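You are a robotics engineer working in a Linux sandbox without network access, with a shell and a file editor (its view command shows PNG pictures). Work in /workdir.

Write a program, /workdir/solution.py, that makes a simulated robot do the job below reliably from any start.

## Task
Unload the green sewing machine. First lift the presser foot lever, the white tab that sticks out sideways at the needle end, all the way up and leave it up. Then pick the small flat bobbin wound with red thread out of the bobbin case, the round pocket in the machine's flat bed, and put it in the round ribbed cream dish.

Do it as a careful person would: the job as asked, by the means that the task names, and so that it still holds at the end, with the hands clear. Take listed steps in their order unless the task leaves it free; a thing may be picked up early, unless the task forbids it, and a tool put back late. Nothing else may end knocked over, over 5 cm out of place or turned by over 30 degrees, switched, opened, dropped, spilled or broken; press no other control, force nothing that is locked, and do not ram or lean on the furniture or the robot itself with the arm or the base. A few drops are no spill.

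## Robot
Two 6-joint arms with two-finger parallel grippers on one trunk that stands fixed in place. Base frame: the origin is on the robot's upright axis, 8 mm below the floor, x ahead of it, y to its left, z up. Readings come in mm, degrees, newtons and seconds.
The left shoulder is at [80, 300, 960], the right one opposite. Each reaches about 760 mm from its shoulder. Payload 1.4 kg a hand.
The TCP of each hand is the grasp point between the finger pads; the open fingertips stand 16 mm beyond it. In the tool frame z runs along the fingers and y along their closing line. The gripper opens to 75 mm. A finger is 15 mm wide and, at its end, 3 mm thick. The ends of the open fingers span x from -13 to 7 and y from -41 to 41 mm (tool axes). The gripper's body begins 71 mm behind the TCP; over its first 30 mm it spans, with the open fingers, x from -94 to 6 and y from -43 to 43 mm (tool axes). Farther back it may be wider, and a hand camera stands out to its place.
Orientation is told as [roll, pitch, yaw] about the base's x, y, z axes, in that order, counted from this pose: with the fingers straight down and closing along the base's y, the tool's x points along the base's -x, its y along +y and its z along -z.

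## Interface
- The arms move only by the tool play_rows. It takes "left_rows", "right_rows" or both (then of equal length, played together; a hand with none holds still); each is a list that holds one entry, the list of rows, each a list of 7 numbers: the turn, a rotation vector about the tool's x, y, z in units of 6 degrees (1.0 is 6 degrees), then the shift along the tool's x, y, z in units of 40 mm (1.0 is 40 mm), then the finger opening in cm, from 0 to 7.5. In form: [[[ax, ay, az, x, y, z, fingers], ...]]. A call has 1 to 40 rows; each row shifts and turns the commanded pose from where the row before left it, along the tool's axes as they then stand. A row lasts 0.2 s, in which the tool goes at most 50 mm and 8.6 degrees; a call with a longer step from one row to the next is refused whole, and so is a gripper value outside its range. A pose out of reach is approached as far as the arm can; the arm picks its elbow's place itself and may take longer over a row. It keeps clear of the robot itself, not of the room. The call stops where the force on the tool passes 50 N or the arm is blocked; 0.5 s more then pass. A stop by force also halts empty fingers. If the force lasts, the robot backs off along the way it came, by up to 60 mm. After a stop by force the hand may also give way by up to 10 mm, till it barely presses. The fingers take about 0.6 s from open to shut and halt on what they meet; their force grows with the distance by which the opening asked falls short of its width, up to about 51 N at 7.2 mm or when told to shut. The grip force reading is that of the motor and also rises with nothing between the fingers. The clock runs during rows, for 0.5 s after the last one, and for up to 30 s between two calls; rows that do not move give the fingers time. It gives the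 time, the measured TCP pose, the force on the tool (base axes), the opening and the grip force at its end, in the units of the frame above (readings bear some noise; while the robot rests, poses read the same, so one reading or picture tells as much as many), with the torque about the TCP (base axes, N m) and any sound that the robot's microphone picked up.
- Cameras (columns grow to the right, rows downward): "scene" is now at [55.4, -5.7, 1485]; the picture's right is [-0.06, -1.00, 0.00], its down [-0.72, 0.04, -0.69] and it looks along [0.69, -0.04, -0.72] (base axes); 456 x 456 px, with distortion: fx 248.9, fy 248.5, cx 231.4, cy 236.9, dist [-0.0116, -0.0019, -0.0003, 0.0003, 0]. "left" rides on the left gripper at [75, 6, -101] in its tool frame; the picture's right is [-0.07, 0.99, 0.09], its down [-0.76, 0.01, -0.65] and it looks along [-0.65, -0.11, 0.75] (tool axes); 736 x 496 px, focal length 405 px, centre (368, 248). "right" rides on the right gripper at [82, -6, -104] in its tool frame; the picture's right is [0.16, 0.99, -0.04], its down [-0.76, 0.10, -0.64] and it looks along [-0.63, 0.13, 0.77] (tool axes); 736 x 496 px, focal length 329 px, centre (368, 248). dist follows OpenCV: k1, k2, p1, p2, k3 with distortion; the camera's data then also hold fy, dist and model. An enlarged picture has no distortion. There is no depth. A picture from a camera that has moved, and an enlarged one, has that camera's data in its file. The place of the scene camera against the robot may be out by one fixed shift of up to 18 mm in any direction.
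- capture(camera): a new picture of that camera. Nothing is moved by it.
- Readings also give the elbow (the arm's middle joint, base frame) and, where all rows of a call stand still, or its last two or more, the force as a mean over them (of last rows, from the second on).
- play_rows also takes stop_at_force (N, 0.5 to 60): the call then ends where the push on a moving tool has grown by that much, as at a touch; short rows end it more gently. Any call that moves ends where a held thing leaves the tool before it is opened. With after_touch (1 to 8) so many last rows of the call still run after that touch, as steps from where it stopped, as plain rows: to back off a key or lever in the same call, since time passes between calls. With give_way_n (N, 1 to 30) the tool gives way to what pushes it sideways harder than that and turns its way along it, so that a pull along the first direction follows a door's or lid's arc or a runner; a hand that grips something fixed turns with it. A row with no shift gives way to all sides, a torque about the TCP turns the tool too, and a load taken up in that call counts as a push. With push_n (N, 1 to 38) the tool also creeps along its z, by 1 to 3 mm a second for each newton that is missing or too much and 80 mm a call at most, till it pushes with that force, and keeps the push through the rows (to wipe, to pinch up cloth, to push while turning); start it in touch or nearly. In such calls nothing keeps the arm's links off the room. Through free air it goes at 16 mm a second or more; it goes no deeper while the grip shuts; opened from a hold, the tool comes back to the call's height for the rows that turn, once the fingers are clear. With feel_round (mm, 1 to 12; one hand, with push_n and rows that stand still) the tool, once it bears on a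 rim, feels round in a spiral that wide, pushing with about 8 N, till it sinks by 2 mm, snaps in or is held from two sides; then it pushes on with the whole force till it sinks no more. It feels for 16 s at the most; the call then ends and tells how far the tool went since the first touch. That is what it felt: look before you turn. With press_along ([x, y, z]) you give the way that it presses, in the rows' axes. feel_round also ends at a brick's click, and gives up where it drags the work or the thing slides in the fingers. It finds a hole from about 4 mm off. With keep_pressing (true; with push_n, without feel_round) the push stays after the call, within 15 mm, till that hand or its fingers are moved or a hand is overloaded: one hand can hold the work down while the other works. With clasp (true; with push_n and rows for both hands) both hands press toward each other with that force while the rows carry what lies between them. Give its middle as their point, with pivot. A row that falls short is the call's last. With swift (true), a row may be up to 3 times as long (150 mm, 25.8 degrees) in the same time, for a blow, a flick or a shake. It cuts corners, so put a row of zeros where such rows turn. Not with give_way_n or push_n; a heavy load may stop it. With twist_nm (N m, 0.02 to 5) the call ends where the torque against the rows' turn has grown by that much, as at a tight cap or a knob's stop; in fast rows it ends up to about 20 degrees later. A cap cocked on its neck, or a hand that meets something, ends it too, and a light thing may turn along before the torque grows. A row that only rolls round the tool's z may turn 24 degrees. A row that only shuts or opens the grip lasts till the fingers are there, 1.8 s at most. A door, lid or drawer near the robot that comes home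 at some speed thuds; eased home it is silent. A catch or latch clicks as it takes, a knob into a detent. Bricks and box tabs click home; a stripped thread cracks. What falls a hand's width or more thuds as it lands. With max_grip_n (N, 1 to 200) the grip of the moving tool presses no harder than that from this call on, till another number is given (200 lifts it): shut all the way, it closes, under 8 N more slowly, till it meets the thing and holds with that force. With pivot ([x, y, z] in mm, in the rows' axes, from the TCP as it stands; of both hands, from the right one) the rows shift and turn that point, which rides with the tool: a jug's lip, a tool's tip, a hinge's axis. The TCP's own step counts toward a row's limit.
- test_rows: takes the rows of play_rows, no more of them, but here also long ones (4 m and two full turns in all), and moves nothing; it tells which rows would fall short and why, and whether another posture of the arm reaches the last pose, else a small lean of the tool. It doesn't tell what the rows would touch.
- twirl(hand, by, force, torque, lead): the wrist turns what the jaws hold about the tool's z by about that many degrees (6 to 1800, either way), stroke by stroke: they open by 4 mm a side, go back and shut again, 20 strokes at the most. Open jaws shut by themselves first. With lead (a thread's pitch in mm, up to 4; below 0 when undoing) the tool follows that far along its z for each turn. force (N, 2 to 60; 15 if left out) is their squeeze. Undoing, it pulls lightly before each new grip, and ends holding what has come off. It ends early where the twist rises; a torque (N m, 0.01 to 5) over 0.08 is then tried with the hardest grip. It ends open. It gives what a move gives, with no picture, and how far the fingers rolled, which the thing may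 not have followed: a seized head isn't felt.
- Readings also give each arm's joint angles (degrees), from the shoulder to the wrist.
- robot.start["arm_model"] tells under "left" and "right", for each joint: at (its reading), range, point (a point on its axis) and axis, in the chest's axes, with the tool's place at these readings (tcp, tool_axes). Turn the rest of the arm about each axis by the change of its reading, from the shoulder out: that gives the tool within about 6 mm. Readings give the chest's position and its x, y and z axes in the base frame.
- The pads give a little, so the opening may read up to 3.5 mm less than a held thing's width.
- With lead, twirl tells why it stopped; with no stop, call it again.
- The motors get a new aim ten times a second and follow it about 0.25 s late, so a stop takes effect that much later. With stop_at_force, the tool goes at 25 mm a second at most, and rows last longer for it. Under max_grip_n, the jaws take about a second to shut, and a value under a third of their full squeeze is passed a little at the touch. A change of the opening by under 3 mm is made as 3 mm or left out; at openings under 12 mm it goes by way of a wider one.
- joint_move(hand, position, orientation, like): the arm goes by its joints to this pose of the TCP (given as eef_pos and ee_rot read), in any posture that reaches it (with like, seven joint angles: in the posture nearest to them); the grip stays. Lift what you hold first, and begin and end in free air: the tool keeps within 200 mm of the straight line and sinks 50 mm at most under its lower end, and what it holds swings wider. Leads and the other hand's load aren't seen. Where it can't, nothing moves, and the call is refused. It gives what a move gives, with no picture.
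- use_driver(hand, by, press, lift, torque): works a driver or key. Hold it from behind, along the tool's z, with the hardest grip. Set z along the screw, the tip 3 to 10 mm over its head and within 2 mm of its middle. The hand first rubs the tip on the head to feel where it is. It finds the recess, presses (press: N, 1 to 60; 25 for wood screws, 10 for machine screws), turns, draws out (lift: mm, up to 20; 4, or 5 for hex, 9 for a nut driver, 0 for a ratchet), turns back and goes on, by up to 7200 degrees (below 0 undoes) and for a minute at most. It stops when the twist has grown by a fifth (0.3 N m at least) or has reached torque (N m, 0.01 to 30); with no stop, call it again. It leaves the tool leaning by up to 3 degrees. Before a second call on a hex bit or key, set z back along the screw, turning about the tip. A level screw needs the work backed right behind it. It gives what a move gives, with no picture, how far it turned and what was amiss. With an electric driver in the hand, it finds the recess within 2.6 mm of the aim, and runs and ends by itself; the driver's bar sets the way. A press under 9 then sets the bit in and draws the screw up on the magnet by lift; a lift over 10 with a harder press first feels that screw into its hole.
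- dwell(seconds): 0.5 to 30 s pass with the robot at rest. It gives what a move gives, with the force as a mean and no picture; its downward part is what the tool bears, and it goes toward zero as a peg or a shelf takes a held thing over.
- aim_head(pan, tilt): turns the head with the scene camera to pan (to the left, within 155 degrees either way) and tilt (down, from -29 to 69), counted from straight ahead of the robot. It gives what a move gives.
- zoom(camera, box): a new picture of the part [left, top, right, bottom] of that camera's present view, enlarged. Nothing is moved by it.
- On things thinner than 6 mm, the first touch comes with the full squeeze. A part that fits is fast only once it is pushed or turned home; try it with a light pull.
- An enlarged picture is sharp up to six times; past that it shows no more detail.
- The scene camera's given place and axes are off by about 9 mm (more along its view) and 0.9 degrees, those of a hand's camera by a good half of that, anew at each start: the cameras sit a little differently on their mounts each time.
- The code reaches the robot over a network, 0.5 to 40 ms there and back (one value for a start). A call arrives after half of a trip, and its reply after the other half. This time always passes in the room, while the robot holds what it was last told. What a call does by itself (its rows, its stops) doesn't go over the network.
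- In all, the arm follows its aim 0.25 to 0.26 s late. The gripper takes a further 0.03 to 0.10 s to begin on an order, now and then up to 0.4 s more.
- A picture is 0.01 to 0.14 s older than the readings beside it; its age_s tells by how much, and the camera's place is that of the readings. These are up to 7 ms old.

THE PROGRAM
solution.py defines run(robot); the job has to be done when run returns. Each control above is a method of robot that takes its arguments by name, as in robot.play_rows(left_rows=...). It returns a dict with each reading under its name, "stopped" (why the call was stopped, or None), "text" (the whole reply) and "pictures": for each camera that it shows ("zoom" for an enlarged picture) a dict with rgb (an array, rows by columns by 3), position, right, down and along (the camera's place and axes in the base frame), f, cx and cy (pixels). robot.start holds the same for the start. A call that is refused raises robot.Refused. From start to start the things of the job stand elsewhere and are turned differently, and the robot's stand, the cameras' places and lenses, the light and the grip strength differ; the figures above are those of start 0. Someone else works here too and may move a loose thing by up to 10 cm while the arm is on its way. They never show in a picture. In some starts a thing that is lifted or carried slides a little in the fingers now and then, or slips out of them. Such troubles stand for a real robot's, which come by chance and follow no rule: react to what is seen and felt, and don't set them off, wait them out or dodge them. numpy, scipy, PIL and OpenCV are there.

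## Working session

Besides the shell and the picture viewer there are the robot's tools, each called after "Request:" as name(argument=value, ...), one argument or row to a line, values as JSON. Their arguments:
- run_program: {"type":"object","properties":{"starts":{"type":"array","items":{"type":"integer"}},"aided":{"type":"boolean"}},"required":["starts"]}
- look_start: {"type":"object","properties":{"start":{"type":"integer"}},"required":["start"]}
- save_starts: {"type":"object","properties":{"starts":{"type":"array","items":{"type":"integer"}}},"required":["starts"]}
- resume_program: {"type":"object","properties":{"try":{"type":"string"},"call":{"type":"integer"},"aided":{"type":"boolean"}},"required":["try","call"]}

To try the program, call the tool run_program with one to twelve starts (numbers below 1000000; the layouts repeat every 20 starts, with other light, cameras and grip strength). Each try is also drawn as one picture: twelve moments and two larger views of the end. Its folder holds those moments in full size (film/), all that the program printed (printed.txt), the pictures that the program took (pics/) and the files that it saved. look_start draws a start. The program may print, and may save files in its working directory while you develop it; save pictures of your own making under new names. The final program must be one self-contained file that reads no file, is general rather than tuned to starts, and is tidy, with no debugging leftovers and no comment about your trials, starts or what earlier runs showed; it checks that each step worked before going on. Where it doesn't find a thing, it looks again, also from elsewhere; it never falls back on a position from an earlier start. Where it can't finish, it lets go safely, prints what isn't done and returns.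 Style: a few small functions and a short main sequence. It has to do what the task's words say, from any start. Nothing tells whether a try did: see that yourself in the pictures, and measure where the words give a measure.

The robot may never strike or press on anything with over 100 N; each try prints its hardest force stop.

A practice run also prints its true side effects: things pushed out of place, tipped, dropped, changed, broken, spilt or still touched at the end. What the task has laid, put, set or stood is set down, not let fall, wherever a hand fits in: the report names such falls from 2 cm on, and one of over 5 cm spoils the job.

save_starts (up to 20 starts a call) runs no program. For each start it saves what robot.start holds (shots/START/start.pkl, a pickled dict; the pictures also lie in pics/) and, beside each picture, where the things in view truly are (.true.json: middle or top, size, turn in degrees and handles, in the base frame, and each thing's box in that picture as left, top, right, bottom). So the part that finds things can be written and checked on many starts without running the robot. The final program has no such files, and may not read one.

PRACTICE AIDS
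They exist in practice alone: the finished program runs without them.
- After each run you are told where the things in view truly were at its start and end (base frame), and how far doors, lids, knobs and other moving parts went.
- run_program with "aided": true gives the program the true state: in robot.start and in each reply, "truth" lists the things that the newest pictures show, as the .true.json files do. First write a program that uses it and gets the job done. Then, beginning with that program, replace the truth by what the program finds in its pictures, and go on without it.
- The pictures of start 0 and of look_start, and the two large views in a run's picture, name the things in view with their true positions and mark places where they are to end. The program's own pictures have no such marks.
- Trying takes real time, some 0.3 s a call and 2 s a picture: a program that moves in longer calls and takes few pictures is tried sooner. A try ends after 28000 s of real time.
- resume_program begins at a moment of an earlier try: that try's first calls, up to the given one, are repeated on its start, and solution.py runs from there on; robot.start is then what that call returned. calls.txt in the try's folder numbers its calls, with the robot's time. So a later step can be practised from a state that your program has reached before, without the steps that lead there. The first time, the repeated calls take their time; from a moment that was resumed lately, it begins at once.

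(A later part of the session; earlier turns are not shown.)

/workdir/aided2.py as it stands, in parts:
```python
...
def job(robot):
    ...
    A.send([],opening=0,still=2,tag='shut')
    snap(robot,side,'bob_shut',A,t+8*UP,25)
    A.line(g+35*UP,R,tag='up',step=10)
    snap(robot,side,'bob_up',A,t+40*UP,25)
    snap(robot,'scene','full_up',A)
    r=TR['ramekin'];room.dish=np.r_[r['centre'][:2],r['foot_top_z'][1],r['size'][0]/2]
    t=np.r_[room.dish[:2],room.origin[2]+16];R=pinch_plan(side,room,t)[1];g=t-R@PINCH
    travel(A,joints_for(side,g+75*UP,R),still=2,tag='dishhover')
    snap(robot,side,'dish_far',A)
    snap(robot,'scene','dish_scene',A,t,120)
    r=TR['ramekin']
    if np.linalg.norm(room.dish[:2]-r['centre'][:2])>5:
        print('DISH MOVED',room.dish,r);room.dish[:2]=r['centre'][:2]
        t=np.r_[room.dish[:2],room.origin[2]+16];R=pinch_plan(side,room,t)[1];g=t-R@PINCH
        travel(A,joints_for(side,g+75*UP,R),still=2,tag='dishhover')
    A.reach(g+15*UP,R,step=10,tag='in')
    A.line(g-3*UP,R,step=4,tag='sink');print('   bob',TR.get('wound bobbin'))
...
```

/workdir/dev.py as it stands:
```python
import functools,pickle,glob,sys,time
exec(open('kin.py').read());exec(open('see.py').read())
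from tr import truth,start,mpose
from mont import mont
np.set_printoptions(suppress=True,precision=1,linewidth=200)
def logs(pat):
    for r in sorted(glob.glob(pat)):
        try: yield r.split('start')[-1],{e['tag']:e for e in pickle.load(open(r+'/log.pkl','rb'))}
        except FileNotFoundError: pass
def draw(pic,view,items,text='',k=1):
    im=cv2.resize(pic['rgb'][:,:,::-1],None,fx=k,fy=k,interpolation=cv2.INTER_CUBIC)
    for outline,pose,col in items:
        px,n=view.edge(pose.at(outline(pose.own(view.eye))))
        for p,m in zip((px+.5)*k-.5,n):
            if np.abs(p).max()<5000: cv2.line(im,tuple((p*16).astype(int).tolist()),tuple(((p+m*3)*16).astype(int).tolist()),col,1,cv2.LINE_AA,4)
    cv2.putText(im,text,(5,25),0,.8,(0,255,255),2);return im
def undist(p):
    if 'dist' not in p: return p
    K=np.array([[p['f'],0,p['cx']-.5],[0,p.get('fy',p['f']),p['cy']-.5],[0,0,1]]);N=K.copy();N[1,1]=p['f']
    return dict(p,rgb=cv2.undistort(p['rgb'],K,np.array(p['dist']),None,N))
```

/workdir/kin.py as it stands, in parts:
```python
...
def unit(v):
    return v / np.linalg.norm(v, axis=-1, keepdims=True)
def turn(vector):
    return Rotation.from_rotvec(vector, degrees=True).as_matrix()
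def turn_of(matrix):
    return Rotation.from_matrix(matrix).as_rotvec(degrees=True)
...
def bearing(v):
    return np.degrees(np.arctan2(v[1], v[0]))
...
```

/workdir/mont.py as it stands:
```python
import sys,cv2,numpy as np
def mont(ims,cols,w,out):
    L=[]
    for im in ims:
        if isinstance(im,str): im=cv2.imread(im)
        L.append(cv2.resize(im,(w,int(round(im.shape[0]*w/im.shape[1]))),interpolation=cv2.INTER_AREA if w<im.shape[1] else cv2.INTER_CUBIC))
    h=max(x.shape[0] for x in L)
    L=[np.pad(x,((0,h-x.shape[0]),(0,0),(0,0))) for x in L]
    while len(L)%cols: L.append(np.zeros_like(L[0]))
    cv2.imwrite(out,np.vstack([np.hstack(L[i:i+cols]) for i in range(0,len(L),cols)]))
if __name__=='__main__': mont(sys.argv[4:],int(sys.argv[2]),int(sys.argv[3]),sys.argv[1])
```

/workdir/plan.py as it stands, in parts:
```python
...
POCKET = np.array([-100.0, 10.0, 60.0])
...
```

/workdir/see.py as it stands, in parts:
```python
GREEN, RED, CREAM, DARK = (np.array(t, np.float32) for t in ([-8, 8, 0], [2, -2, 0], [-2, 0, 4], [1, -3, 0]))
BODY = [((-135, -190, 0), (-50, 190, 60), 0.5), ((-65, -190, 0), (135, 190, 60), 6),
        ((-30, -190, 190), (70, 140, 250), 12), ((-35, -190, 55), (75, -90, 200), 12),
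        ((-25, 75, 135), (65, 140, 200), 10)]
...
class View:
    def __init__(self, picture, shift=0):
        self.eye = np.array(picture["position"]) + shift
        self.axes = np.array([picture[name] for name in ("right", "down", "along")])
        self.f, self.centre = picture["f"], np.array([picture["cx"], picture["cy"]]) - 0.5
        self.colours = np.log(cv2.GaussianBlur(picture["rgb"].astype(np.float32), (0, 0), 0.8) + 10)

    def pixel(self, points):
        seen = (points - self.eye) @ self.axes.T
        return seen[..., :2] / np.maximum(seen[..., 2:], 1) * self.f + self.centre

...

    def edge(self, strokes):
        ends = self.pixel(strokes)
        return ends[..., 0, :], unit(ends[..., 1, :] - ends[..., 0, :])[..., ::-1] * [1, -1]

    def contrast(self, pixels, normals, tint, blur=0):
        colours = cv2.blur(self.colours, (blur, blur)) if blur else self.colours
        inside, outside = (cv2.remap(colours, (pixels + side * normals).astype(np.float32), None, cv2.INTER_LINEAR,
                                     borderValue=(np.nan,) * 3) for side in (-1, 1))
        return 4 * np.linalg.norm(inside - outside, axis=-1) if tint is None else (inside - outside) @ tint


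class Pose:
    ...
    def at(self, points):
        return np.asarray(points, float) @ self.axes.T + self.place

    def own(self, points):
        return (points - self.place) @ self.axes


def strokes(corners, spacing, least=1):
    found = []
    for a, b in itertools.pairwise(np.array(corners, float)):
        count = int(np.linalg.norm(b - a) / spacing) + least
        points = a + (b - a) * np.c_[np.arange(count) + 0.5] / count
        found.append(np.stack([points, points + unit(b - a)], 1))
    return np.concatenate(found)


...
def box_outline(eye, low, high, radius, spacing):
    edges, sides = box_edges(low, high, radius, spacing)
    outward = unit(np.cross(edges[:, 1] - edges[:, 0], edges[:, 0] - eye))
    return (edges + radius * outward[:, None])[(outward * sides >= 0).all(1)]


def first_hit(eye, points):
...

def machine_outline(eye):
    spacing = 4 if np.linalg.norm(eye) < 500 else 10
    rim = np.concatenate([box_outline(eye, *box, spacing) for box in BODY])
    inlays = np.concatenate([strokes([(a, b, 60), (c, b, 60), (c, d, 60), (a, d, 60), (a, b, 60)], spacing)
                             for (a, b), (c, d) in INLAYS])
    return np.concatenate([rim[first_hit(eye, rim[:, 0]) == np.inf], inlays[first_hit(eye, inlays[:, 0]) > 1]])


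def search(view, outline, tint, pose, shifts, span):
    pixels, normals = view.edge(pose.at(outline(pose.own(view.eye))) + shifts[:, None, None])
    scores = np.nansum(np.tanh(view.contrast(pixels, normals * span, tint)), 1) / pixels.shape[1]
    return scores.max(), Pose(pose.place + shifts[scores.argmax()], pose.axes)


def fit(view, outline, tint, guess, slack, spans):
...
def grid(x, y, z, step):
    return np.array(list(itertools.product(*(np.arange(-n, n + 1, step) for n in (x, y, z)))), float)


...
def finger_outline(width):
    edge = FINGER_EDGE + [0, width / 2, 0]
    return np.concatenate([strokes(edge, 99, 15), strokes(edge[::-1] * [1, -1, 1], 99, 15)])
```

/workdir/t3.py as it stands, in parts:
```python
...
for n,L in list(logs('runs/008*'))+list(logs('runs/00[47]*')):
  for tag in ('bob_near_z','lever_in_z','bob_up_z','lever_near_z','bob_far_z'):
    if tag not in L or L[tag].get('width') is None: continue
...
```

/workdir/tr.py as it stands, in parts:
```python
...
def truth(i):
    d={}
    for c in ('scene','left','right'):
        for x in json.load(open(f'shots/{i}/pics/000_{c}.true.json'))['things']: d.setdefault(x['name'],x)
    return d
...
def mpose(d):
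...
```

View /workdir/v/a.png

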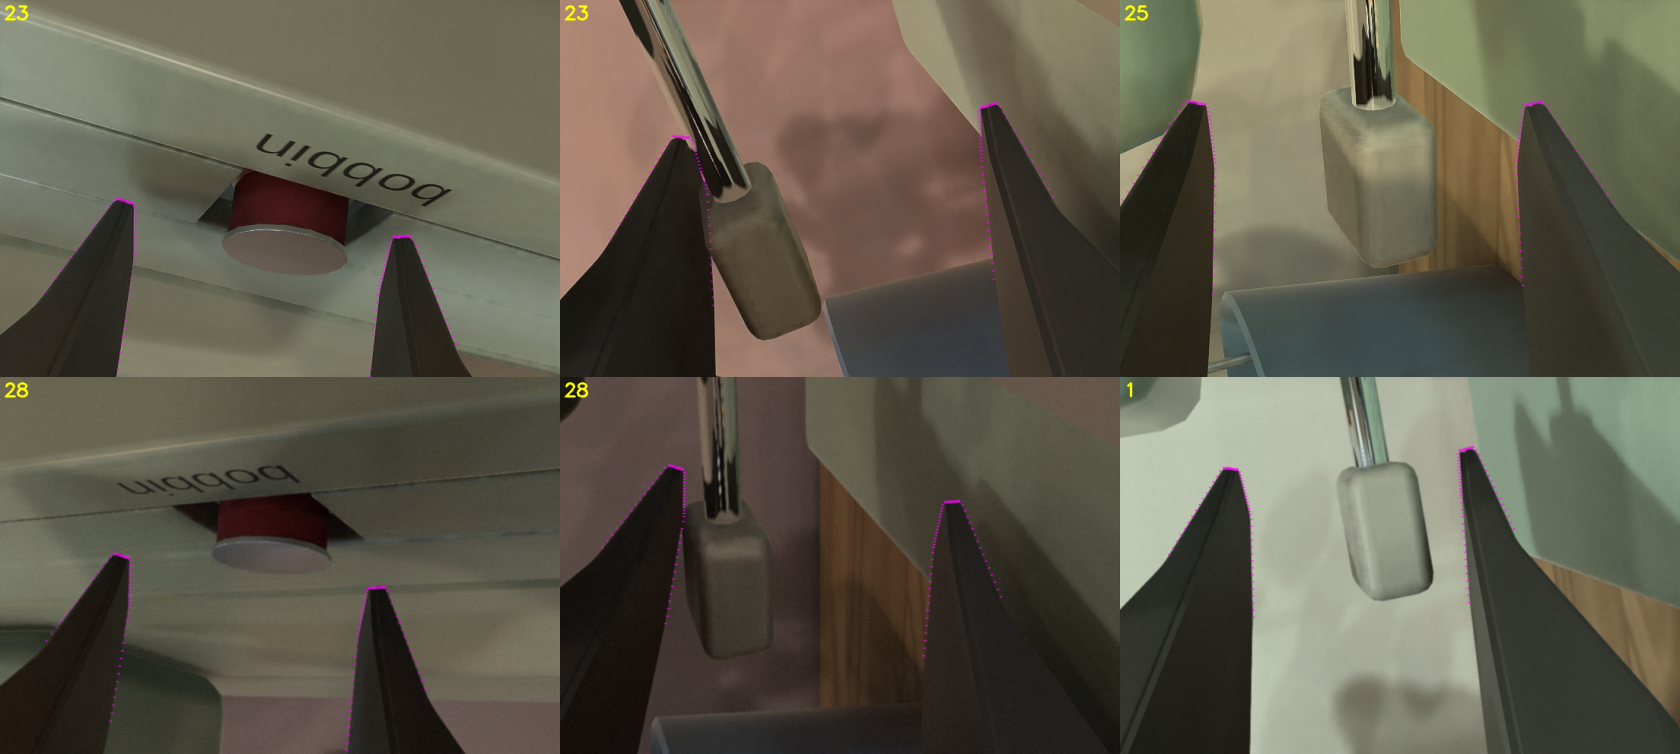

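```bash
cd /workdir && python - <<'E'
s=open('see.py').read()
s=s.replace('''    def edge(self, strokes):''','''    def blank(self, points):
        mask = np.zeros(self.colours.shape[:2], np.uint8)
        cv2.fillConvexPoly(mask, cv2.convexHull(self.pixel(points).astype(np.int32)), 1)
        self.colours[mask > 0] = np.nan

    def edge(self, strokes):''')
s+='''

FINGER_HULL = np.array([(x, y, z) for z, xs, ys in ((17, (-5, 8), (-1, 4)), (-72, (-70, 10), (-1, 28))) for x in xs for y in ys])
PALM_HULL = np.array(list(itertools.product((-94, 10), (-50, 50), (-101, -68))))


def blank_hand(view, tool, width):
    for sign in (-1, 1):
        view.blank(tool.at((FINGER_HULL + [0, width / 2, 0]) * [1, sign, 1]))
    view.blank(tool.at(PALM_HULL))


def machine_near(view, guess, spot):
    def outline(eye):
        return machine_outline(eye + spot) - spot
    starts = [search(view, outline, GREEN, Pose(guess.at(spot), turn(tilt) @ guess.axes), grid(36, 36, 36, 9), view.f / 30)
              for tilt in np.r_[np.zeros((1, 3)), 4 * np.eye(3), -4 * np.eye(3)]]
    fits = [fit(view, outline, GREEN, start, [30, 30, 30, 6, 6, 6], (24, 16, 12, 8, 5, 3)) for _, start in starts]
    score, pose = max(fits, key=lambda found: found[0])
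    return score, Pose(pose.at(-spot), pose.axes), fits
'''
open('see.py','w').write(s)
E
cat >> dev.py <<'E'
TAB=np.array([17.,165,109]);POCKET=np.array([-100.,10,60])
def calib(L):
    out={}
    for tag in ('bob_near_z','bob_far','lever_in_z','lever_far'):
        if tag not in L or not L[tag].get('width'): continue
        e=L[tag];v=View(e['pic']);T=Pose(*e['pose']);ol=lambda eye:finger_outline(e['width'])
        s0,g=search(v,ol,DARK,T,grid(12,12,5,1)*[1,1,4]@v.axes,v.f/200)
        s,P=fit(v,ol,DARK,g,[8,8,8,.3,.3,.3],np.maximum(2,v.f/140*np.array((1.2,1,.7,.5,.4))))
        if s>out.get(e['cam'],(0,))[0]: out[e['cam']]=(s,-T.own(P.place))
    return {k:v[1] for k,v in out.items()}
def hview(e,cal):
    T=Pose(*e['pose']);v=View(e['pic'],T.axes@cal[e['cam']]);blank_hand(v,T,e['width']);return v
def tpose(n):
    o,a,_=mpose(truth(int(n)%20));return Pose(o,turn([0,0,a]))
E
cat > t4.py <<'E'
exec(open('dev.py').read())
ims=[];rng=np.random.default_rng(0)
for n,L in list(logs('runs/010*'))+list(logs('runs/008*'))+list(logs('runs/007*')):
  cal=calib(L)
  for tag,spot in ((sys.argv[1],TAB if 'lever' in sys.argv[1] else POCKET),):
    if tag not in L: continue
    e=L[tag];v=hview(e,cal);M=tpose(n);t=time.time()
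    s,P,fits=machine_near(v,Pose(M.place+rng.normal(0,11,3),M.axes),spot)
    print(n,tag,round(s,2),P.at(spot)-M.at(spot),turn_of(P.axes@M.axes.T),round(time.time()-t,1),[(round(float(a),2),round(np.linalg.norm(b.place-P.at(spot)))) for a,b in fits])
    pic=dict(e['pic']);pic['rgb']=np.where(np.isnan(v.colours),pic['rgb']//2+[0,0,60],pic['rgb']).astype(np.uint8)
    ims.append(draw(pic,v,[(machine_outline,P,(255,0,255)),(lambda eye:box_outline(eye,(7,153,103),(27,177,115),3,2),P,(255,255,0))],n))
mont(ims[:12],3,660,'v/a.png')
E
python t4.py lever_far
```

```text
20 lever_far 0.9 [-0.8  2.7  9.9] [-2.6 -0.6  0.6] 1.0 [(0.88, 0), (0.88, 3), (0.87, 1), (0.9, 0), (0.89, 0), (0.88, 0), (0.87, 0)]
25 lever_far 0.86 [ 2.6  1.  -1. ] [-0.1  1.1 -1.9] 1.0 [(0.84, 1), (0.85, 1), (0.86, 0), (0.84, 0), (0.84, 1), (0.63, 46), (0.85, 0)]
20 lever_far 0.83 [-1.6  1.8 10.5] [-2.5 -0.7  0.1] 0.9 [(0.8, 1), (0.29, 47), (0.83, 0), (0.78, 2), (0.8, 2), (0.8, 1), (0.81, 1)]
22 lever_far 0.76 [ 3.8  5.  -5.7] [ 0.5  2.7 -0. ] 1.0 [(0.76, 0), (0.76, 0), (0.76, 1), (0.76, 0), (0.73, 1), (0.55, 7), (0.76, 1)]
23 lever_far 0.84 [ 2.2  5.7 14.5] [-8.1 -0.   2.1] 0.9 [(0.84, 0), (0.53, 16), (0.4, 29), (0.84, 0), (0.83, 0), (0.63, 6), (0.73, 3)]
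24 lever_far 0.79 [  4.5  -1.6 -13.9] [ 3.   4.  -2.1] 0.9 [(0.45, 41), (0.43, 34), (0.78, 0), (0.79, 0), (0.72, 1), (0.45, 27), (0.79, 0)]
25 lever_far 0.81 [ 4.5  1.2 -4.5] [ 0.2  0.9 -1.9] 1.0 [(0.77, 0), (0.81, 0), (0.48, 35), (0.77, 0), (0.79, 0), (0.65, 7), (0.76, 0)]
26 lever_far 0.76 [-1.4 -5.5  1.4] [ 2.   2.  -0.8] 0.9 [(0.73, 0), (0.67, 0), (0.58, 21), (0.75, 0), (0.44, 32), (0.76, 0), (0.71, 0)]
27 lever_far 0.69 [  8.9   2.9 -15.9] [-1.   1.4  0.7] 0.9 [(0.68, 0), (0.64, 2), (0.51, 27), (0.6, 5), (0.69, 0), (0.47, 28), (0.68, 0)]
28 lever_far 0.9 [-0.6  8.5 17.2] [-0.7 -3.2  0.3] 0.9 [(0.82, 3), (0.9, 0), (0.5, 22), (0.88, 0), (0.89, 0), (0.89, 0), (0.9, 0)]
29 lever_far 0.82 [  6.4   0.9 -11.7] [-0.9  1.5  0.1] 0.9 [(0.81, 0), (0.82, 0), (0.8, 0), (0.8, 0), (0.8, 0), (0.81, 0), (0.63, 6)]
1 lever_far 0.77 [-1.1 -5.4 -1.4] [ 1.9  2.  -0.2] 0.9 [(0.75, 4), (0.77, 0), (0.69, 8), (0.74, 0), (0.49, 47), (0.77, 4), (0.75, 4)]
12 lever_far 0.89 [2.9 5.4 4.5] [-1.2 -0.9  0.7] 0.9 [(0.89, 0), (0.87, 1), (0.62, 9), (0.85, 0), (0.87, 1), (0.89, 0), (0.86, 0)]
```

View /workdir/v/a.png

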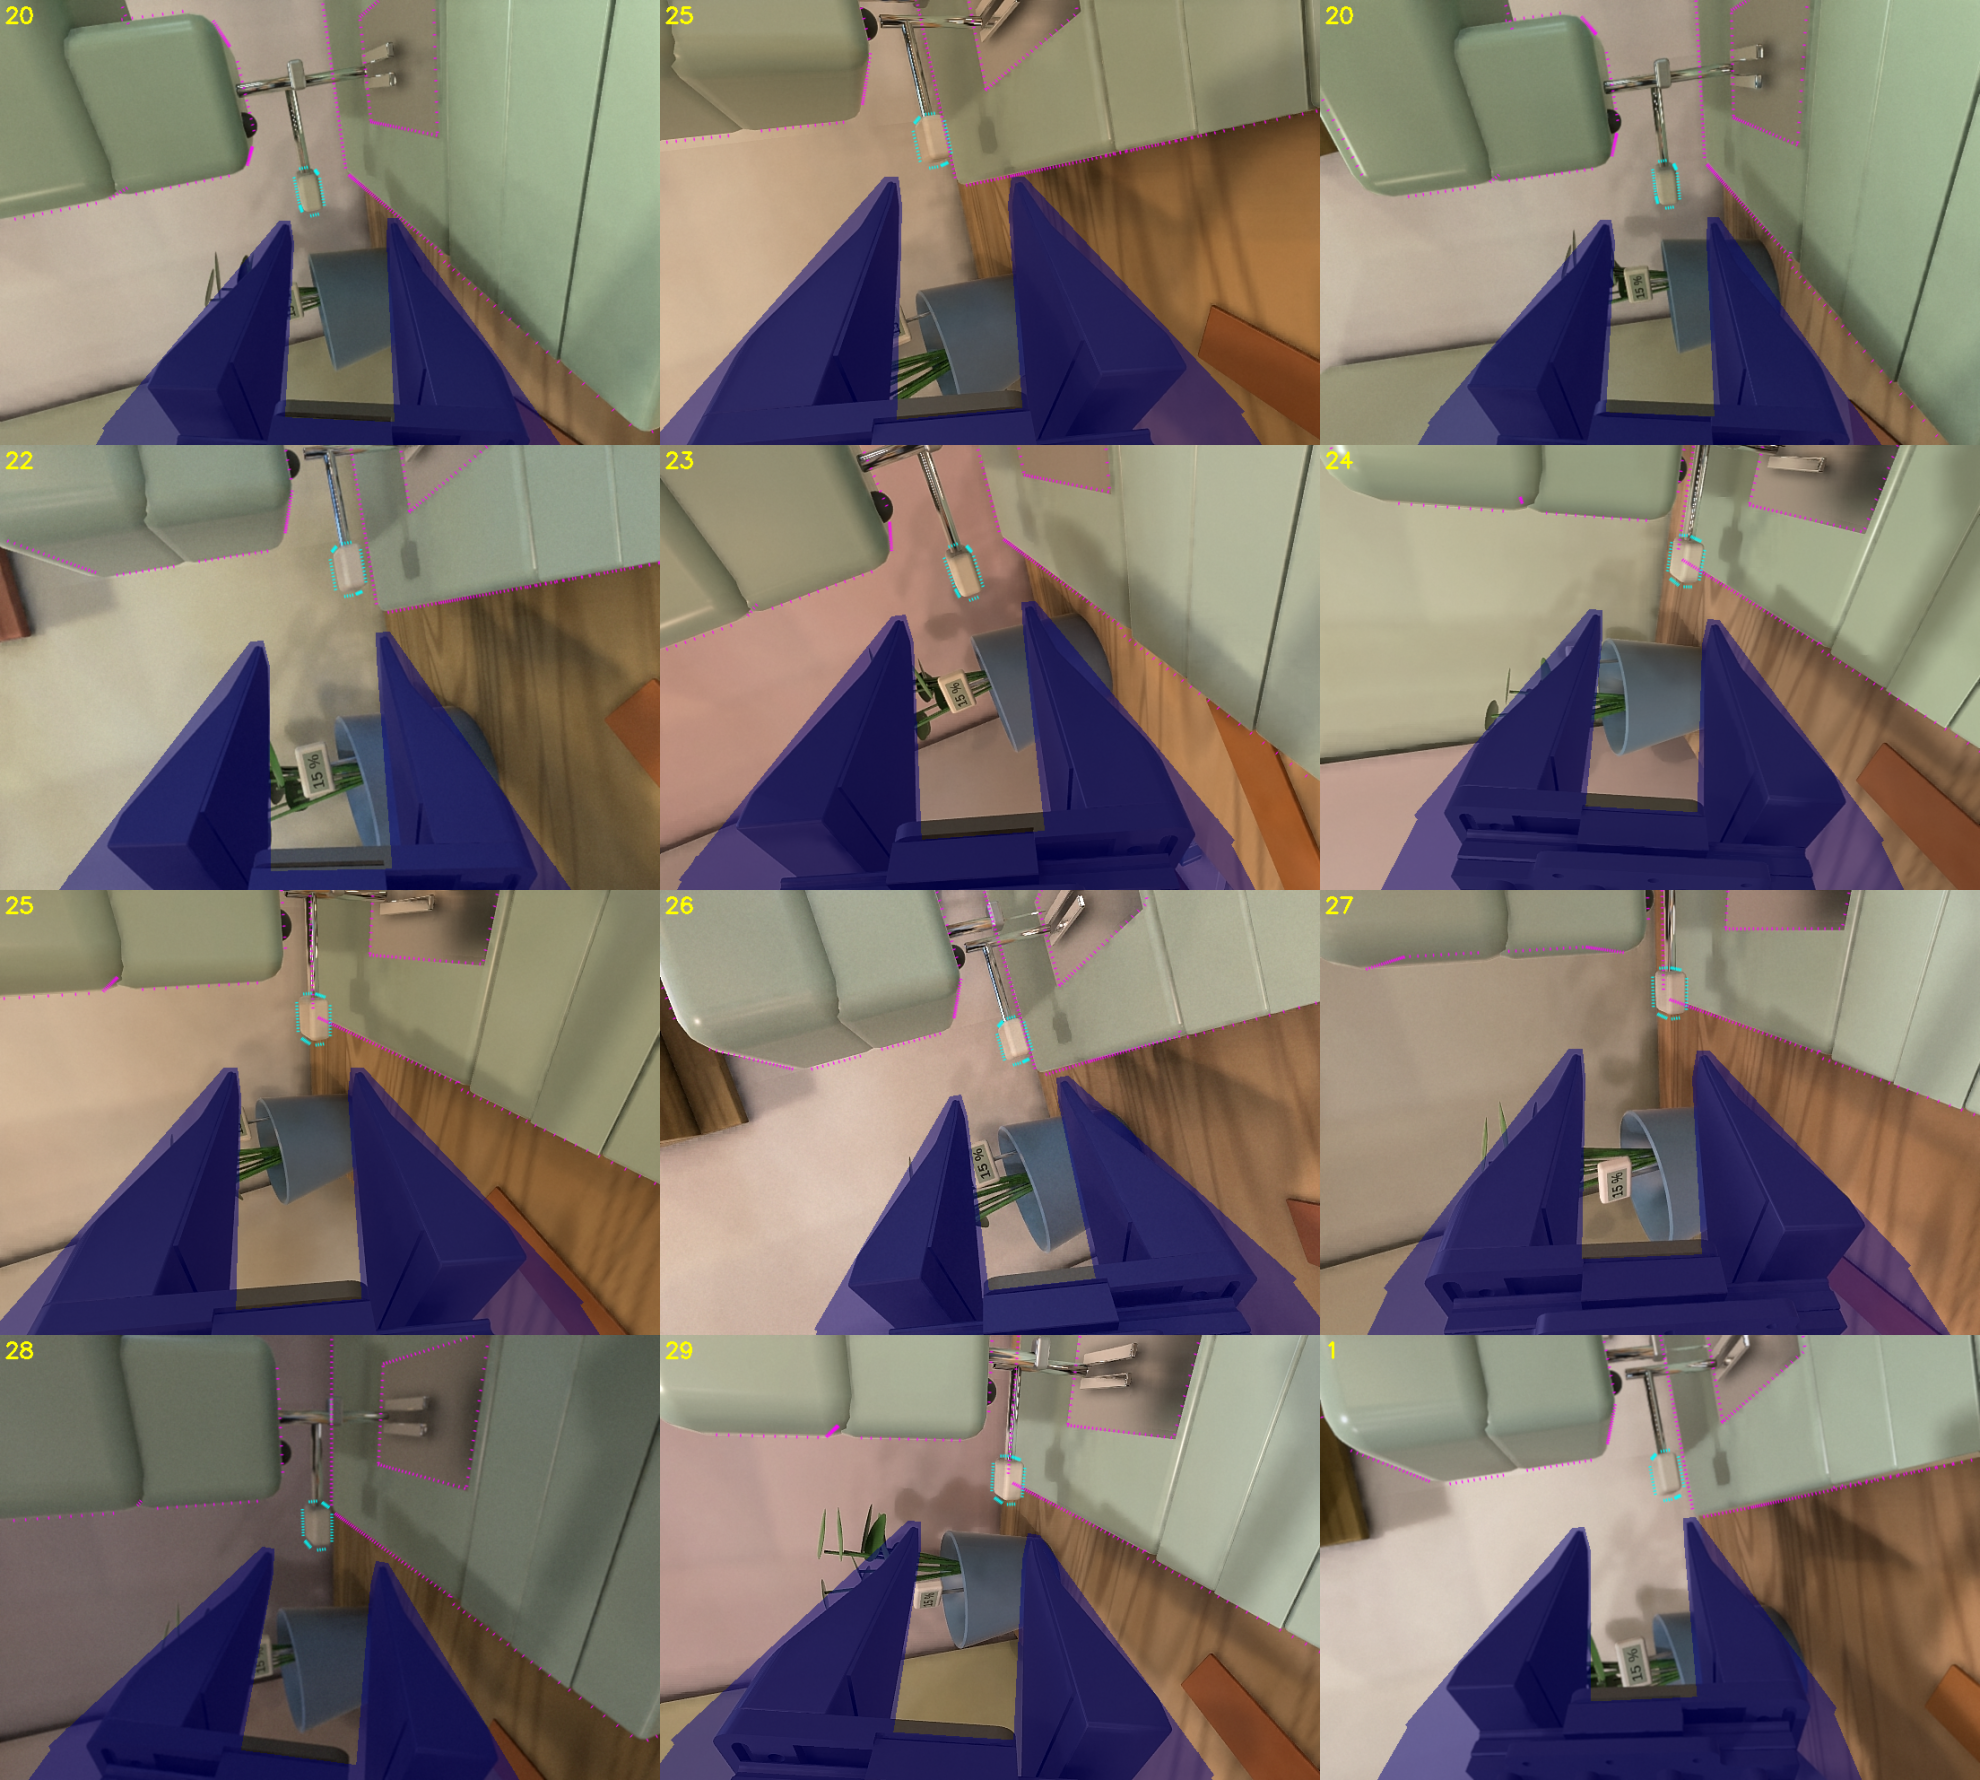

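```bash
cd /workdir && python - <<'E'
s=open('see.py').read()
a=s.index('def machine_outline');b=s.index('def search')
s=s[:a]+'''def thinned(shape, eye, cells):
    return shape[np.unique(np.round(unit(shape[:, 0] - eye) * cells) @ [1, 1e4, 1e8], return_index=True)[1]]


def machine_outline(eye):
    rim = thinned(np.concatenate([box_outline(eye, *box, 2) for box in BODY]), eye, 90)
    inlays = thinned(np.concatenate([strokes([(a, b, 60), (c, b, 60), (c, d, 60), (a, d, 60), (a, b, 60)], 1)
                                     for (a, b), (c, d) in INLAYS]), eye, 120)
    return np.concatenate([rim[first_hit(eye, rim[:, 0]) == np.inf], inlays[first_hit(eye, inlays[:, 0]) > 1]])


'''+s[b:]
s=s.replace('''    pixels, normals = view.edge(pose.at(outline(pose.own(view.eye))) + shifts[:, None, None])
''','''    shape = pose.at(outline(pose.own(view.eye)))
    shape = shape[(np.abs(view.pixel(shape[:, 0]) - view.centre) < 1.3 * view.half).all(1)]
    if len(shape) < 10:
        return 0, pose
    pixels, normals = view.edge(shape[::len(shape) // 150 + 1] + shifts[:, None, None])
''').replace("np.abs(view.pixel(shape[:, 0]) - view.centre) < 1.3 * view.half","np.abs(view.pixel(shape[:, 0]) / view.size - 0.5) < 0.65")
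s=s.replace('''        self.colours = np.log(''','''        self.size = np.array(picture["rgb"].shape[1::-1])
        self.colours = np.log(''')
s=s.replace("(-101, -68)","(-101, -64)")
open('see.py','w').write(s)
E
cat > t5.py <<'E'
exec(open('dev.py').read())
obs=[]
for n,L in list(logs('runs/010*'))+list(logs('runs/008*'))+list(logs('runs/007*')):
  cal=calib(L);M=tpose(n)
  for tag,spot in (('lever_far',TAB),('lever_near',TAB),('lever_in',TAB),('bob_far',POCKET),('bob_near',POCKET),('dish_far',POCKET)):
    if tag not in L: continue
    v=hview(L[tag],cal);s,P,_=machine_near(v,M,spot)
    if s>.6: obs.append([v,P])
  if 'machine_z' in L:
    v=View(L['machine_z']['pic']);s,P=fit(v,machine_outline,GREEN,M,[50,50,50,3,3,10],(24,16,8,5,3,3))
    if s>.6: obs.append([v,P])
print(len(obs))
for it in range(4):
    A=[];B=[]
    for o in obs:
        v,P=o;s,P=fit(v,machine_outline,GREEN,P,[30,30,30,6,6,6],(8,6,4));o[1]=P;eye=P.own(v.eye)
        parts=[box_outline(eye,*b,2) for b in BODY]+[strokes([(a,b,60),(c,b,60),(c,d,60),(a,d,60),(a,b,60)],1) for (a,b),(c,d) in INLAYS]
        rows=[];ds=[];ps=[]
        for k,sh in enumerate(parts):
            if not len(sh): continue
            sh=thinned(sh,eye,120);t=first_hit(eye,sh[:,0]);sh=sh[t==np.inf if k<5 else t>1]
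            if not len(sh): continue
            px,nn=v.edge(P.at(sh));steps=np.arange(-7,7.1,.25)
            f=np.nan_to_num(v.contrast(px[:,None]+nn[:,None]*steps[:,None],nn[:,None]*1.5,GREEN))
            d=steps[f.argmax(1)];w=(f.max(1)>.4)/(1+(d/2.5)**2)
            n3=unit(np.cross(sh[:,1]-sh[:,0],sh[:,0]-eye));sc=((v.pixel(P.at(sh[:,0]+.1*n3))-px)*nn).sum(1)*10*w
            J=np.zeros((len(sh),7,7));J[:,k,:3]=np.minimum(n3,0);J[:,k,3:6]=np.maximum(n3,0);J[:,k,6]=1-np.abs(n3).sum(1)
            if k>=5:
                J[:,k]=0;J[:,k,:2]=np.maximum(n3[:,:2],0);J[:,k,3:5]=np.minimum(n3[:,:2],0);J[:,k,2]=n3[:,2]
            rows.append(J.reshape(len(sh),-1)*sc[:,None]);ds.append(d*w);ps.append(np.c_[n3,np.cross(sh[:,0],n3)/57]*sc[:,None])
        J,d,Q=map(np.concatenate,(rows,ds,ps));H=np.linalg.solve(Q.T@Q+np.eye(6)*.01,Q.T)
        A.append(J-Q@(H@J));B.append(d-Q@(H@d))
    A=np.concatenate(A);B=np.concatenate(B);pr=np.ones((7,7))*5;pr[:2,:6]=1e4;pr[0,3]=pr[1,0]=1e9;pr[:2,5]=1e6;pr[:2,2]=1e6
    x=np.linalg.solve(A.T@A+np.diag(pr.ravel()),A.T@B).reshape(7,7)
    BODY=[(tuple((np.array(l)+x[k,:3]).round(1).tolist()),tuple((np.array(h)+x[k,3:6]).round(1).tolist()),max(.1,round(float(r+x[k,6]),1))) for k,(l,h,r) in enumerate(BODY)]
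    INLAYS=[(tuple((np.array(l)+x[5+k,:2]).round(1).tolist()),tuple((np.array(h)+x[5+k,3:5]).round(1).tolist())) for k,(l,h) in enumerate(INLAYS)]
    print(B[B!=0].std(),BODY,INLAYS,x[5:,2])
E
time python t5.py
```

```text
79
0.5791323079605649 [((-135.0, -190.0, 0.0), (-50.0, 190.0, 60.0), 1.2), ((-65.0, -190.0, -0.0), (135.0, 190.0, 60.0), 6.0), ((-29.9, -189.0, 188.8), (69.2, 139.2, 252.7), 11.4), ((-34.4, -190.1, 55.0), (74.3, -91.1, 200.3), 13.0), ((-25.3, 75.2, 135.1), (64.4, 139.8, 200.3), 10.1)] [((-50.1, 75.0), (40.0, 134.9)), ((-112.8, -2.1), (-87.4, 22.0))] [ 0.3 -0.1]
0.5382243668012717 [((-135.0, -190.0, 0.0), (-50.0, 190.0, 60.0), 1.4), ((-65.0, -190.0, -0.0), (135.0, 190.0, 60.0), 5.9), ((-30.2, -188.9, 187.4), (68.5, 139.1, 254.1), 12.0), ((-34.4, -190.1, 55.0), (73.8, -91.2, 200.4), 13.6), ((-25.5, 75.3, 135.3), (64.1, 139.6, 200.6), 9.8)] [((-50.3, 75.0), (39.8, 134.9)), ((-112.9, -1.5), (-87.9, 21.6))] [ 0.3 -0.1]
0.5228816392315399 [((-135.0, -190.0, 0.0), (-50.0, 190.0, 60.0), 1.4), ((-65.0, -190.0, 0.0), (135.0, 190.0, 60.0), 5.7), ((-30.3, -188.8, 186.4), (67.8, 139.2, 254.8), 12.3), ((-34.6, -190.0, 55.0), (73.6, -91.0, 200.4), 14.0), ((-25.8, 75.3, 135.4), (63.9, 139.6, 200.7), 9.8)] [((-50.6, 75.0), (39.6, 134.9)), ((-112.9, -1.2), (-88.7, 21.5))] [ 0.4 -0.1]
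0.5170144559197642 [((-135.0, -190.0, 0.0), (-50.0, 190.0, 60.0), 1.4), ((-65.0, -190.0, 0.0), (135.0, 190.0, 60.0), 5.6), ((-30.1, -188.7, 186.2), (67.2, 139.3, 255.0), 12.1), ((-34.7, -190.0, 55.0), (73.6, -90.9, 200.4), 14.3), ((-25.9, 75.4, 135.4), (63.7, 139.6, 200.7), 9.7)] [((-50.7, 75.1), (39.5, 134.9)), ((-113.0, -1.0), (-89.5, 21.4))] [ 0.4 -0.1]
real	0m51.917s
user	0m50.275s
sys	0m2.084s
```

```bash
cd /workdir && python - <<'E'
s=open('see.py').read()
s=s.replace("((-30, -190, 190), (70, 140, 250), 12), ((-35, -190, 55), (75, -90, 200), 12)","((-30, -190, 185), (70, 140, 255), 14), ((-35, -190, 55), (75, -90, 200), 14)").replace("60), 0.5)","60), 1)")
s+='''

def ring(radius, height, count=60):
    angles = np.linspace(0, 2 * np.pi, count + 1)
    return strokes(np.c_[radius * np.cos(angles), radius * np.sin(angles), np.full(count + 1, height)], 99)


def facing(shape, eye):
    """Keep those strokes of a ring that lie on the side turned to the eye."""
    return shape[(shape[:, 0, :2] * (eye - shape[:, 0])[:, :2]).sum(1) > 0]


def flanks(eye, foot, top, count):
    """The two straight sides of a cone between (radius, height) at its foot and at its top."""
    ends = np.array([(foot[0], 0, foot[1]), (top[0], 0, top[1])])
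    aside = np.degrees(np.arccos(min(1, top[0] / np.hypot(*eye[:2]))))
    return np.concatenate([strokes(ends[::sign] @ turn([0, 0, bearing(eye) + sign * aside]).T, 999, count) for sign in (-1, 1)])


THREAD_R, FLANGE_R, THREAD_H = 9.7, 10.5, 5


def thread_outline(eye, sunk=False):
    ends = [facing(ring(FLANGE_R if sign * eye[2] > THREAD_H else THREAD_R, sign * THREAD_H), eye)[:, ::sign]
            for sign in ((1,) if sunk else (1, -1))]
    return np.concatenate(ends + [flanks(eye, (THREAD_R, -1 if sunk else -4), (THREAD_R, 3), 20)[:, ::-1]])
'''
s=s.replace("found.append(np.stack([points, points + unit(b - a)], 1))","found.append(np.stack([points, points + unit(b - a) / 100], 1))")
open('see.py','w').write(s)
E
cat > t6.py <<'E'
exec(open('dev.py').read())
ims=[];rng=np.random.default_rng(0)
for n,L in list(logs('runs/008*'))+list(logs('runs/007*'))+list(logs('runs/004*')):
  if 'bob_near_z' not in L: continue
  cal=calib(L);M=tpose(n)
  for tag in ('bob_far','bob_near','bob_in'):
    e=L[tag];v=hview(e,cal)
    s,P,fits=machine_near(v,Pose(M.place+rng.normal(0,11,3),M.axes),POCKET)
    z=L[tag+'_z'];w=hview(z,cal);ol=lambda eye:thread_outline(eye,True)
    s0,g=search(w,ol,RED,Pose(P.at(POCKET),P.axes),grid(10,10,2,1)*[1,1,8]@w.axes,w.f/150)
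    sb,B=fit(w,ol,RED,g,[30,30,30,1,1,1],w.f/140*np.array((1.5,1.2,1,.7,.5,.4)))
    print(n,tag,round(s,2),P.at(POCKET)-M.at(POCKET),turn_of(P.axes@M.axes.T),sum(np.linalg.norm(b.place-P.at(POCKET))<4 for a,b in fits),'bob',round(s0,2),round(sb,2),B.place-M.at(POCKET),P.own(B.place)-POCKET,Pose(*e['pose']).own(B.place))
    if tag=='bob_far': ims+=[draw(e['pic'],v,[(machine_outline,P,(255,0,255))],n),draw(z['pic'],w,[(ol,B,(255,255,0))],n)]
mont(ims[:16],4,490,'v/a.png')
E
python t6.py
```

```text
20 bob_far 0.74 [-29.8   6.6   0.3] [1.9 0.6 5.5] 5 bob 0.54 0.69 [-26.9   4.1  -2. ] [ 2.6 -2.9 -2.1] [51.3 11.5 53.3]
20 bob_near 0.69 [-27.8   5.6  -1.2] [2.3 0.4 5.7] 5 bob 0.44 0.84 [-27.9   2.5  -0.8] [-0.4 -3.   0.6] [35.2  9.2 12.2]
20 bob_in 0.62 [-27.    5.1  -1.3] [2.4 0.4 5.7] 3 bob 0.75 0.88 [-26.9   2.1  -1. ] [-0.3 -2.9  0.4] [26.7  8.2  1.9]
22 bob_far 0.76 [ 0.4  1.4 -3.1] [ 0.3  0.7 -1.4] 5 bob 0.42 0.61 [ 0.6  0.8 -4.3] [-0.6 -0.2 -1.2] [20.7  0.5 78.1]
22 bob_near 0.69 [ 1.6 -0.6 -3.4] [ 0.3  0.7 -1.5] 1 bob 0.66 0.81 [ 0.9 -1.  -3.5] [-0.4  0.7 -0. ] [11.6 -1.1 35.2]
22 bob_in 0.54 [ 6.9 -5.8 -8.9] [ 0.8 -0.6 -0.5] 2 bob 0.69 0.84 [ 2.7 -1.4 -4.3] [4.2 4.4 4.7] [ 3.3 -1.7 20.3]
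23 bob_far 0.82 [ 7.3 10.5 14.9] [ 2.3 -3.7 -0.5] 7 bob 0.7 0.8 [10.1 10.5 13.3] [ 2.7  0.1 -1.8] [13.6  6.2 67.1]
23 bob_near 0.73 [ 8.1  8.  13.6] [ 2.6 -4.1 -0.1] 6 bob 0.78 0.88 [ 9.8  9.8 13.1] [ 1.5  1.8 -0.7] [-0.5  4.7 27.4]
23 bob_in 0.72 [ 6.1  9.7 12.1] [ 2.3 -3.8 -0.2] 5 bob 0.74 0.88 [ 7.8  9.1 11.8] [ 1.6 -0.6 -0.3] [-0.   4.1 23.1]
24 bob_far 0.77 [-1.7  6.2 -5.9] [ 1.7  3.  -3.6] 4 bob 0.67 0.77 [-0.7  6.6 -6.9] [ 1.  -0.4 -1. ] [27.9  6.5 76.7]
24 bob_near 0.69 [ 1.   2.8 -4.6] [ 2.   3.1 -2.6] 4 bob 0.79 0.88 [ 0.6  5.9 -5.2] [ 1.6  2.7 -0.7] [14.1  4.7 33. ]
24 bob_in 0.73 [ 0.2  7.  -6.1] [ 1.9  2.8 -4.1] 5 bob 0.79 0.88 [ 1.1  5.5 -5.8] [-0.1 -1.7  0.3] [ 5.5  4.8 21.5]
26 bob_far 0.77 [-1.1  3.1  2.6] [ 1.6  0.6 -2.4] 4 bob 0.82 0.86 [0.9 4.4 1.2] [ 1.5 -1.8 -1.5] [27.4  2.6 67.3]
26 bob_near 0.81 [-1.3  2.9  2. ] [ 1.7  0.6 -2.5] 5 bob 0.84 0.88 [1.  4.3 0.9] [ 1.6 -2.1 -1. ] [12.2  2.6 29.7]
26 bob_in 0.85 [-1.   2.5  1.6] [ 1.7  0.6 -2.4] 4 bob 0.83 0.88 [1.5 4.2 0.9] [ 1.9 -2.3 -0.7] [ 5.6  4.2 19. ]
27 bob_far 0.77 [  3.1   1.4 -10.9] [-1.   1.9  0.4] 7 bob 0.79 0.88 [  4.4   1.8 -11.2] [ 1.2 -0.7 -0.3] [44.2 -2.1 69.6]
27 bob_near 0.76 [ 3.9 -5.8 -4.3] [-1.   1.8  0.8] 3 bob 0.81 0.88 [ 4.5 -1.7 -4.8] [ 3.4  2.3 -0.5] [24.  -5.2 30.3]
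27 bob_in 0.91 [ 4.6 -3.5 -4.8] [-0.8  1.4  0.6] 5 bob 0.55 0.52 [ 5.4 -0.9 -4.9] [ 2.4  1.2 -0.1] [ 5.2 -5.8 20.8]
28 bob_far 0.8 [4.  4.  6.8] [-1.9 -2.5  1.4] 7 bob 0.79 0.83 [3.7 3.3 6.8] [-0.7 -0.3 -0.1] [22.8  1.8 64.7]
28 bob_near 0.81 [3.3 4.1 6.4] [-1.8 -2.6  1.5] 7 bob 0.77 0.84 [5.4 4.8 5.5] [ 2.  -0.9 -0.9] [ 8.5  2.9 28.8]
28 bob_in 0.85 [3.3 5.  5.7] [-1.9 -2.6  1.5] 7 bob 0.76 0.88 [6.4 5.8 4.6] [ 2.8 -1.4 -1.1] [ 3.6  3.  23.1]
29 bob_far 0.86 [  7.2  10.9 -10.9] [-1.2  2.1 -2.6] 7 bob 0.79 0.88 [ 10.7  12.  -12.5] [ 3.3 -1.7 -1.5] [ 26.6  20.8 104.5]
29 bob_near 0.86 [  2.1   9.7 -19.3] [-2.   3.7 -2.6] 5 bob 0.35 0.81 [ 13.5  13.  -21. ] [10.5 -5.8 -0.9] [-12.5  10.6  45.1]
29 bob_in 0.79 [10.3  8.9 -9.1] [-1.2  1.8 -2.9] 2 bob 0.86 0.91 [14.5 10.2 -9.7] [ 3.9 -2.1 -0.5] [-15.4  14.7  53.8]
1 bob_far 0.82 [ 2.7  0.9 -1.7] [ 1.6 -0.1 -2.3] 1 bob 0.35 0.51 [ 2.1  0.5 -2.4] [-0.5  0.5 -0.7] [20.1 -0.9 76.5]
1 bob_near 0.72 [ 2.9 -2.8 -3.8] [ 1.8 -0.6 -2.2] 3 bob 0.53 0.74 [ 2.1 -2.  -2.1] [0.7 0.9 1.7] [10.6 -1.8 35. ]
1 bob_in 0.7 [ 2.8 -2.1 -3.7] [ 1.8 -0.3 -2.1] 4 bob 0.59 0.8 [ 3.4 -2.  -3.4] [ 0.2 -0.6  0.3] [ 4.7 -2.  20.1]
12 bob_far 0.79 [0.4 2.3 2.4] [-1.3  0.1  0.8] 7 bob 0.84 0.88 [3.1 1.2 1.3] [ 1.3 -2.7 -1.1] [32.9  1.7 62.2]
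12 bob_near 0.68 [-0.1 -1.2  2.2] [-1.2 -0.2  0.5] 3 bob 0.84 0.87 [ 3.5 -2.7  1.8] [ 1.8 -3.4 -0.5] [16.5 -1.4 27.2]
12 bob_in 0.78 [ 0.  -0.5  2. ] [-1.2 -0.2  0.5] 2 bob 0.24 0.26 [15.4 -7.1  3. ] [  7.5 -15.    0.9] [ 0.1 -2.4 28.1]
0 bob_far 0.83 [ 0.9  0.8 -1. ] [ 2.3 -0.  -1.2] 7 bob 0.71 0.79 [ 1.9  0.8 -1.5] [ 0.9 -0.1 -0.5] [26.5 -2.5 70.3]
0 bob_near 0.8 [ 1.6 -1.4 -0.8] [ 2.6 -0.1 -0.7] 7 bob 0.81 0.9 [ 1.5 -0.2 -0.4] [-0.1  1.2  0.3] [11.2  0.1 25.7]
0 bob_in 0.76 [ 1.8 -1.  -1.6] [ 2.5 -0.1 -0.7] 7 bob 0.81 0.9 [ 2.2  0.1 -1.5] [0.4 1.1 0.1] [ 8.4 -0.  17.8]
9 bob_far 0.66 [10.3 11.4 -9.2] [-0.4  2.2 -2.6] 7 bob 0.76 0.74 [ 13.8  12.5 -10.9] [ 3.3 -1.8 -1.5] [43.7  3.  70.6]
9 bob_near 0.63 [12.4 13.  -8.2] [-0.5  2.1 -2.8] 3 bob 0.79 0.8 [15.3 13.1 -8.9] [ 2.2 -2.  -0.5] [25.1  0.2 35.2]
9 bob_in 0.8 [13.9 12.5 -8.4] [-0.1  1.7 -2.8] 5 bob 0.54 0.46 [19.8 12.9 -8.2] [ 4.5 -3.8  0.5] [ 4.1 -0.3 28.8]
```

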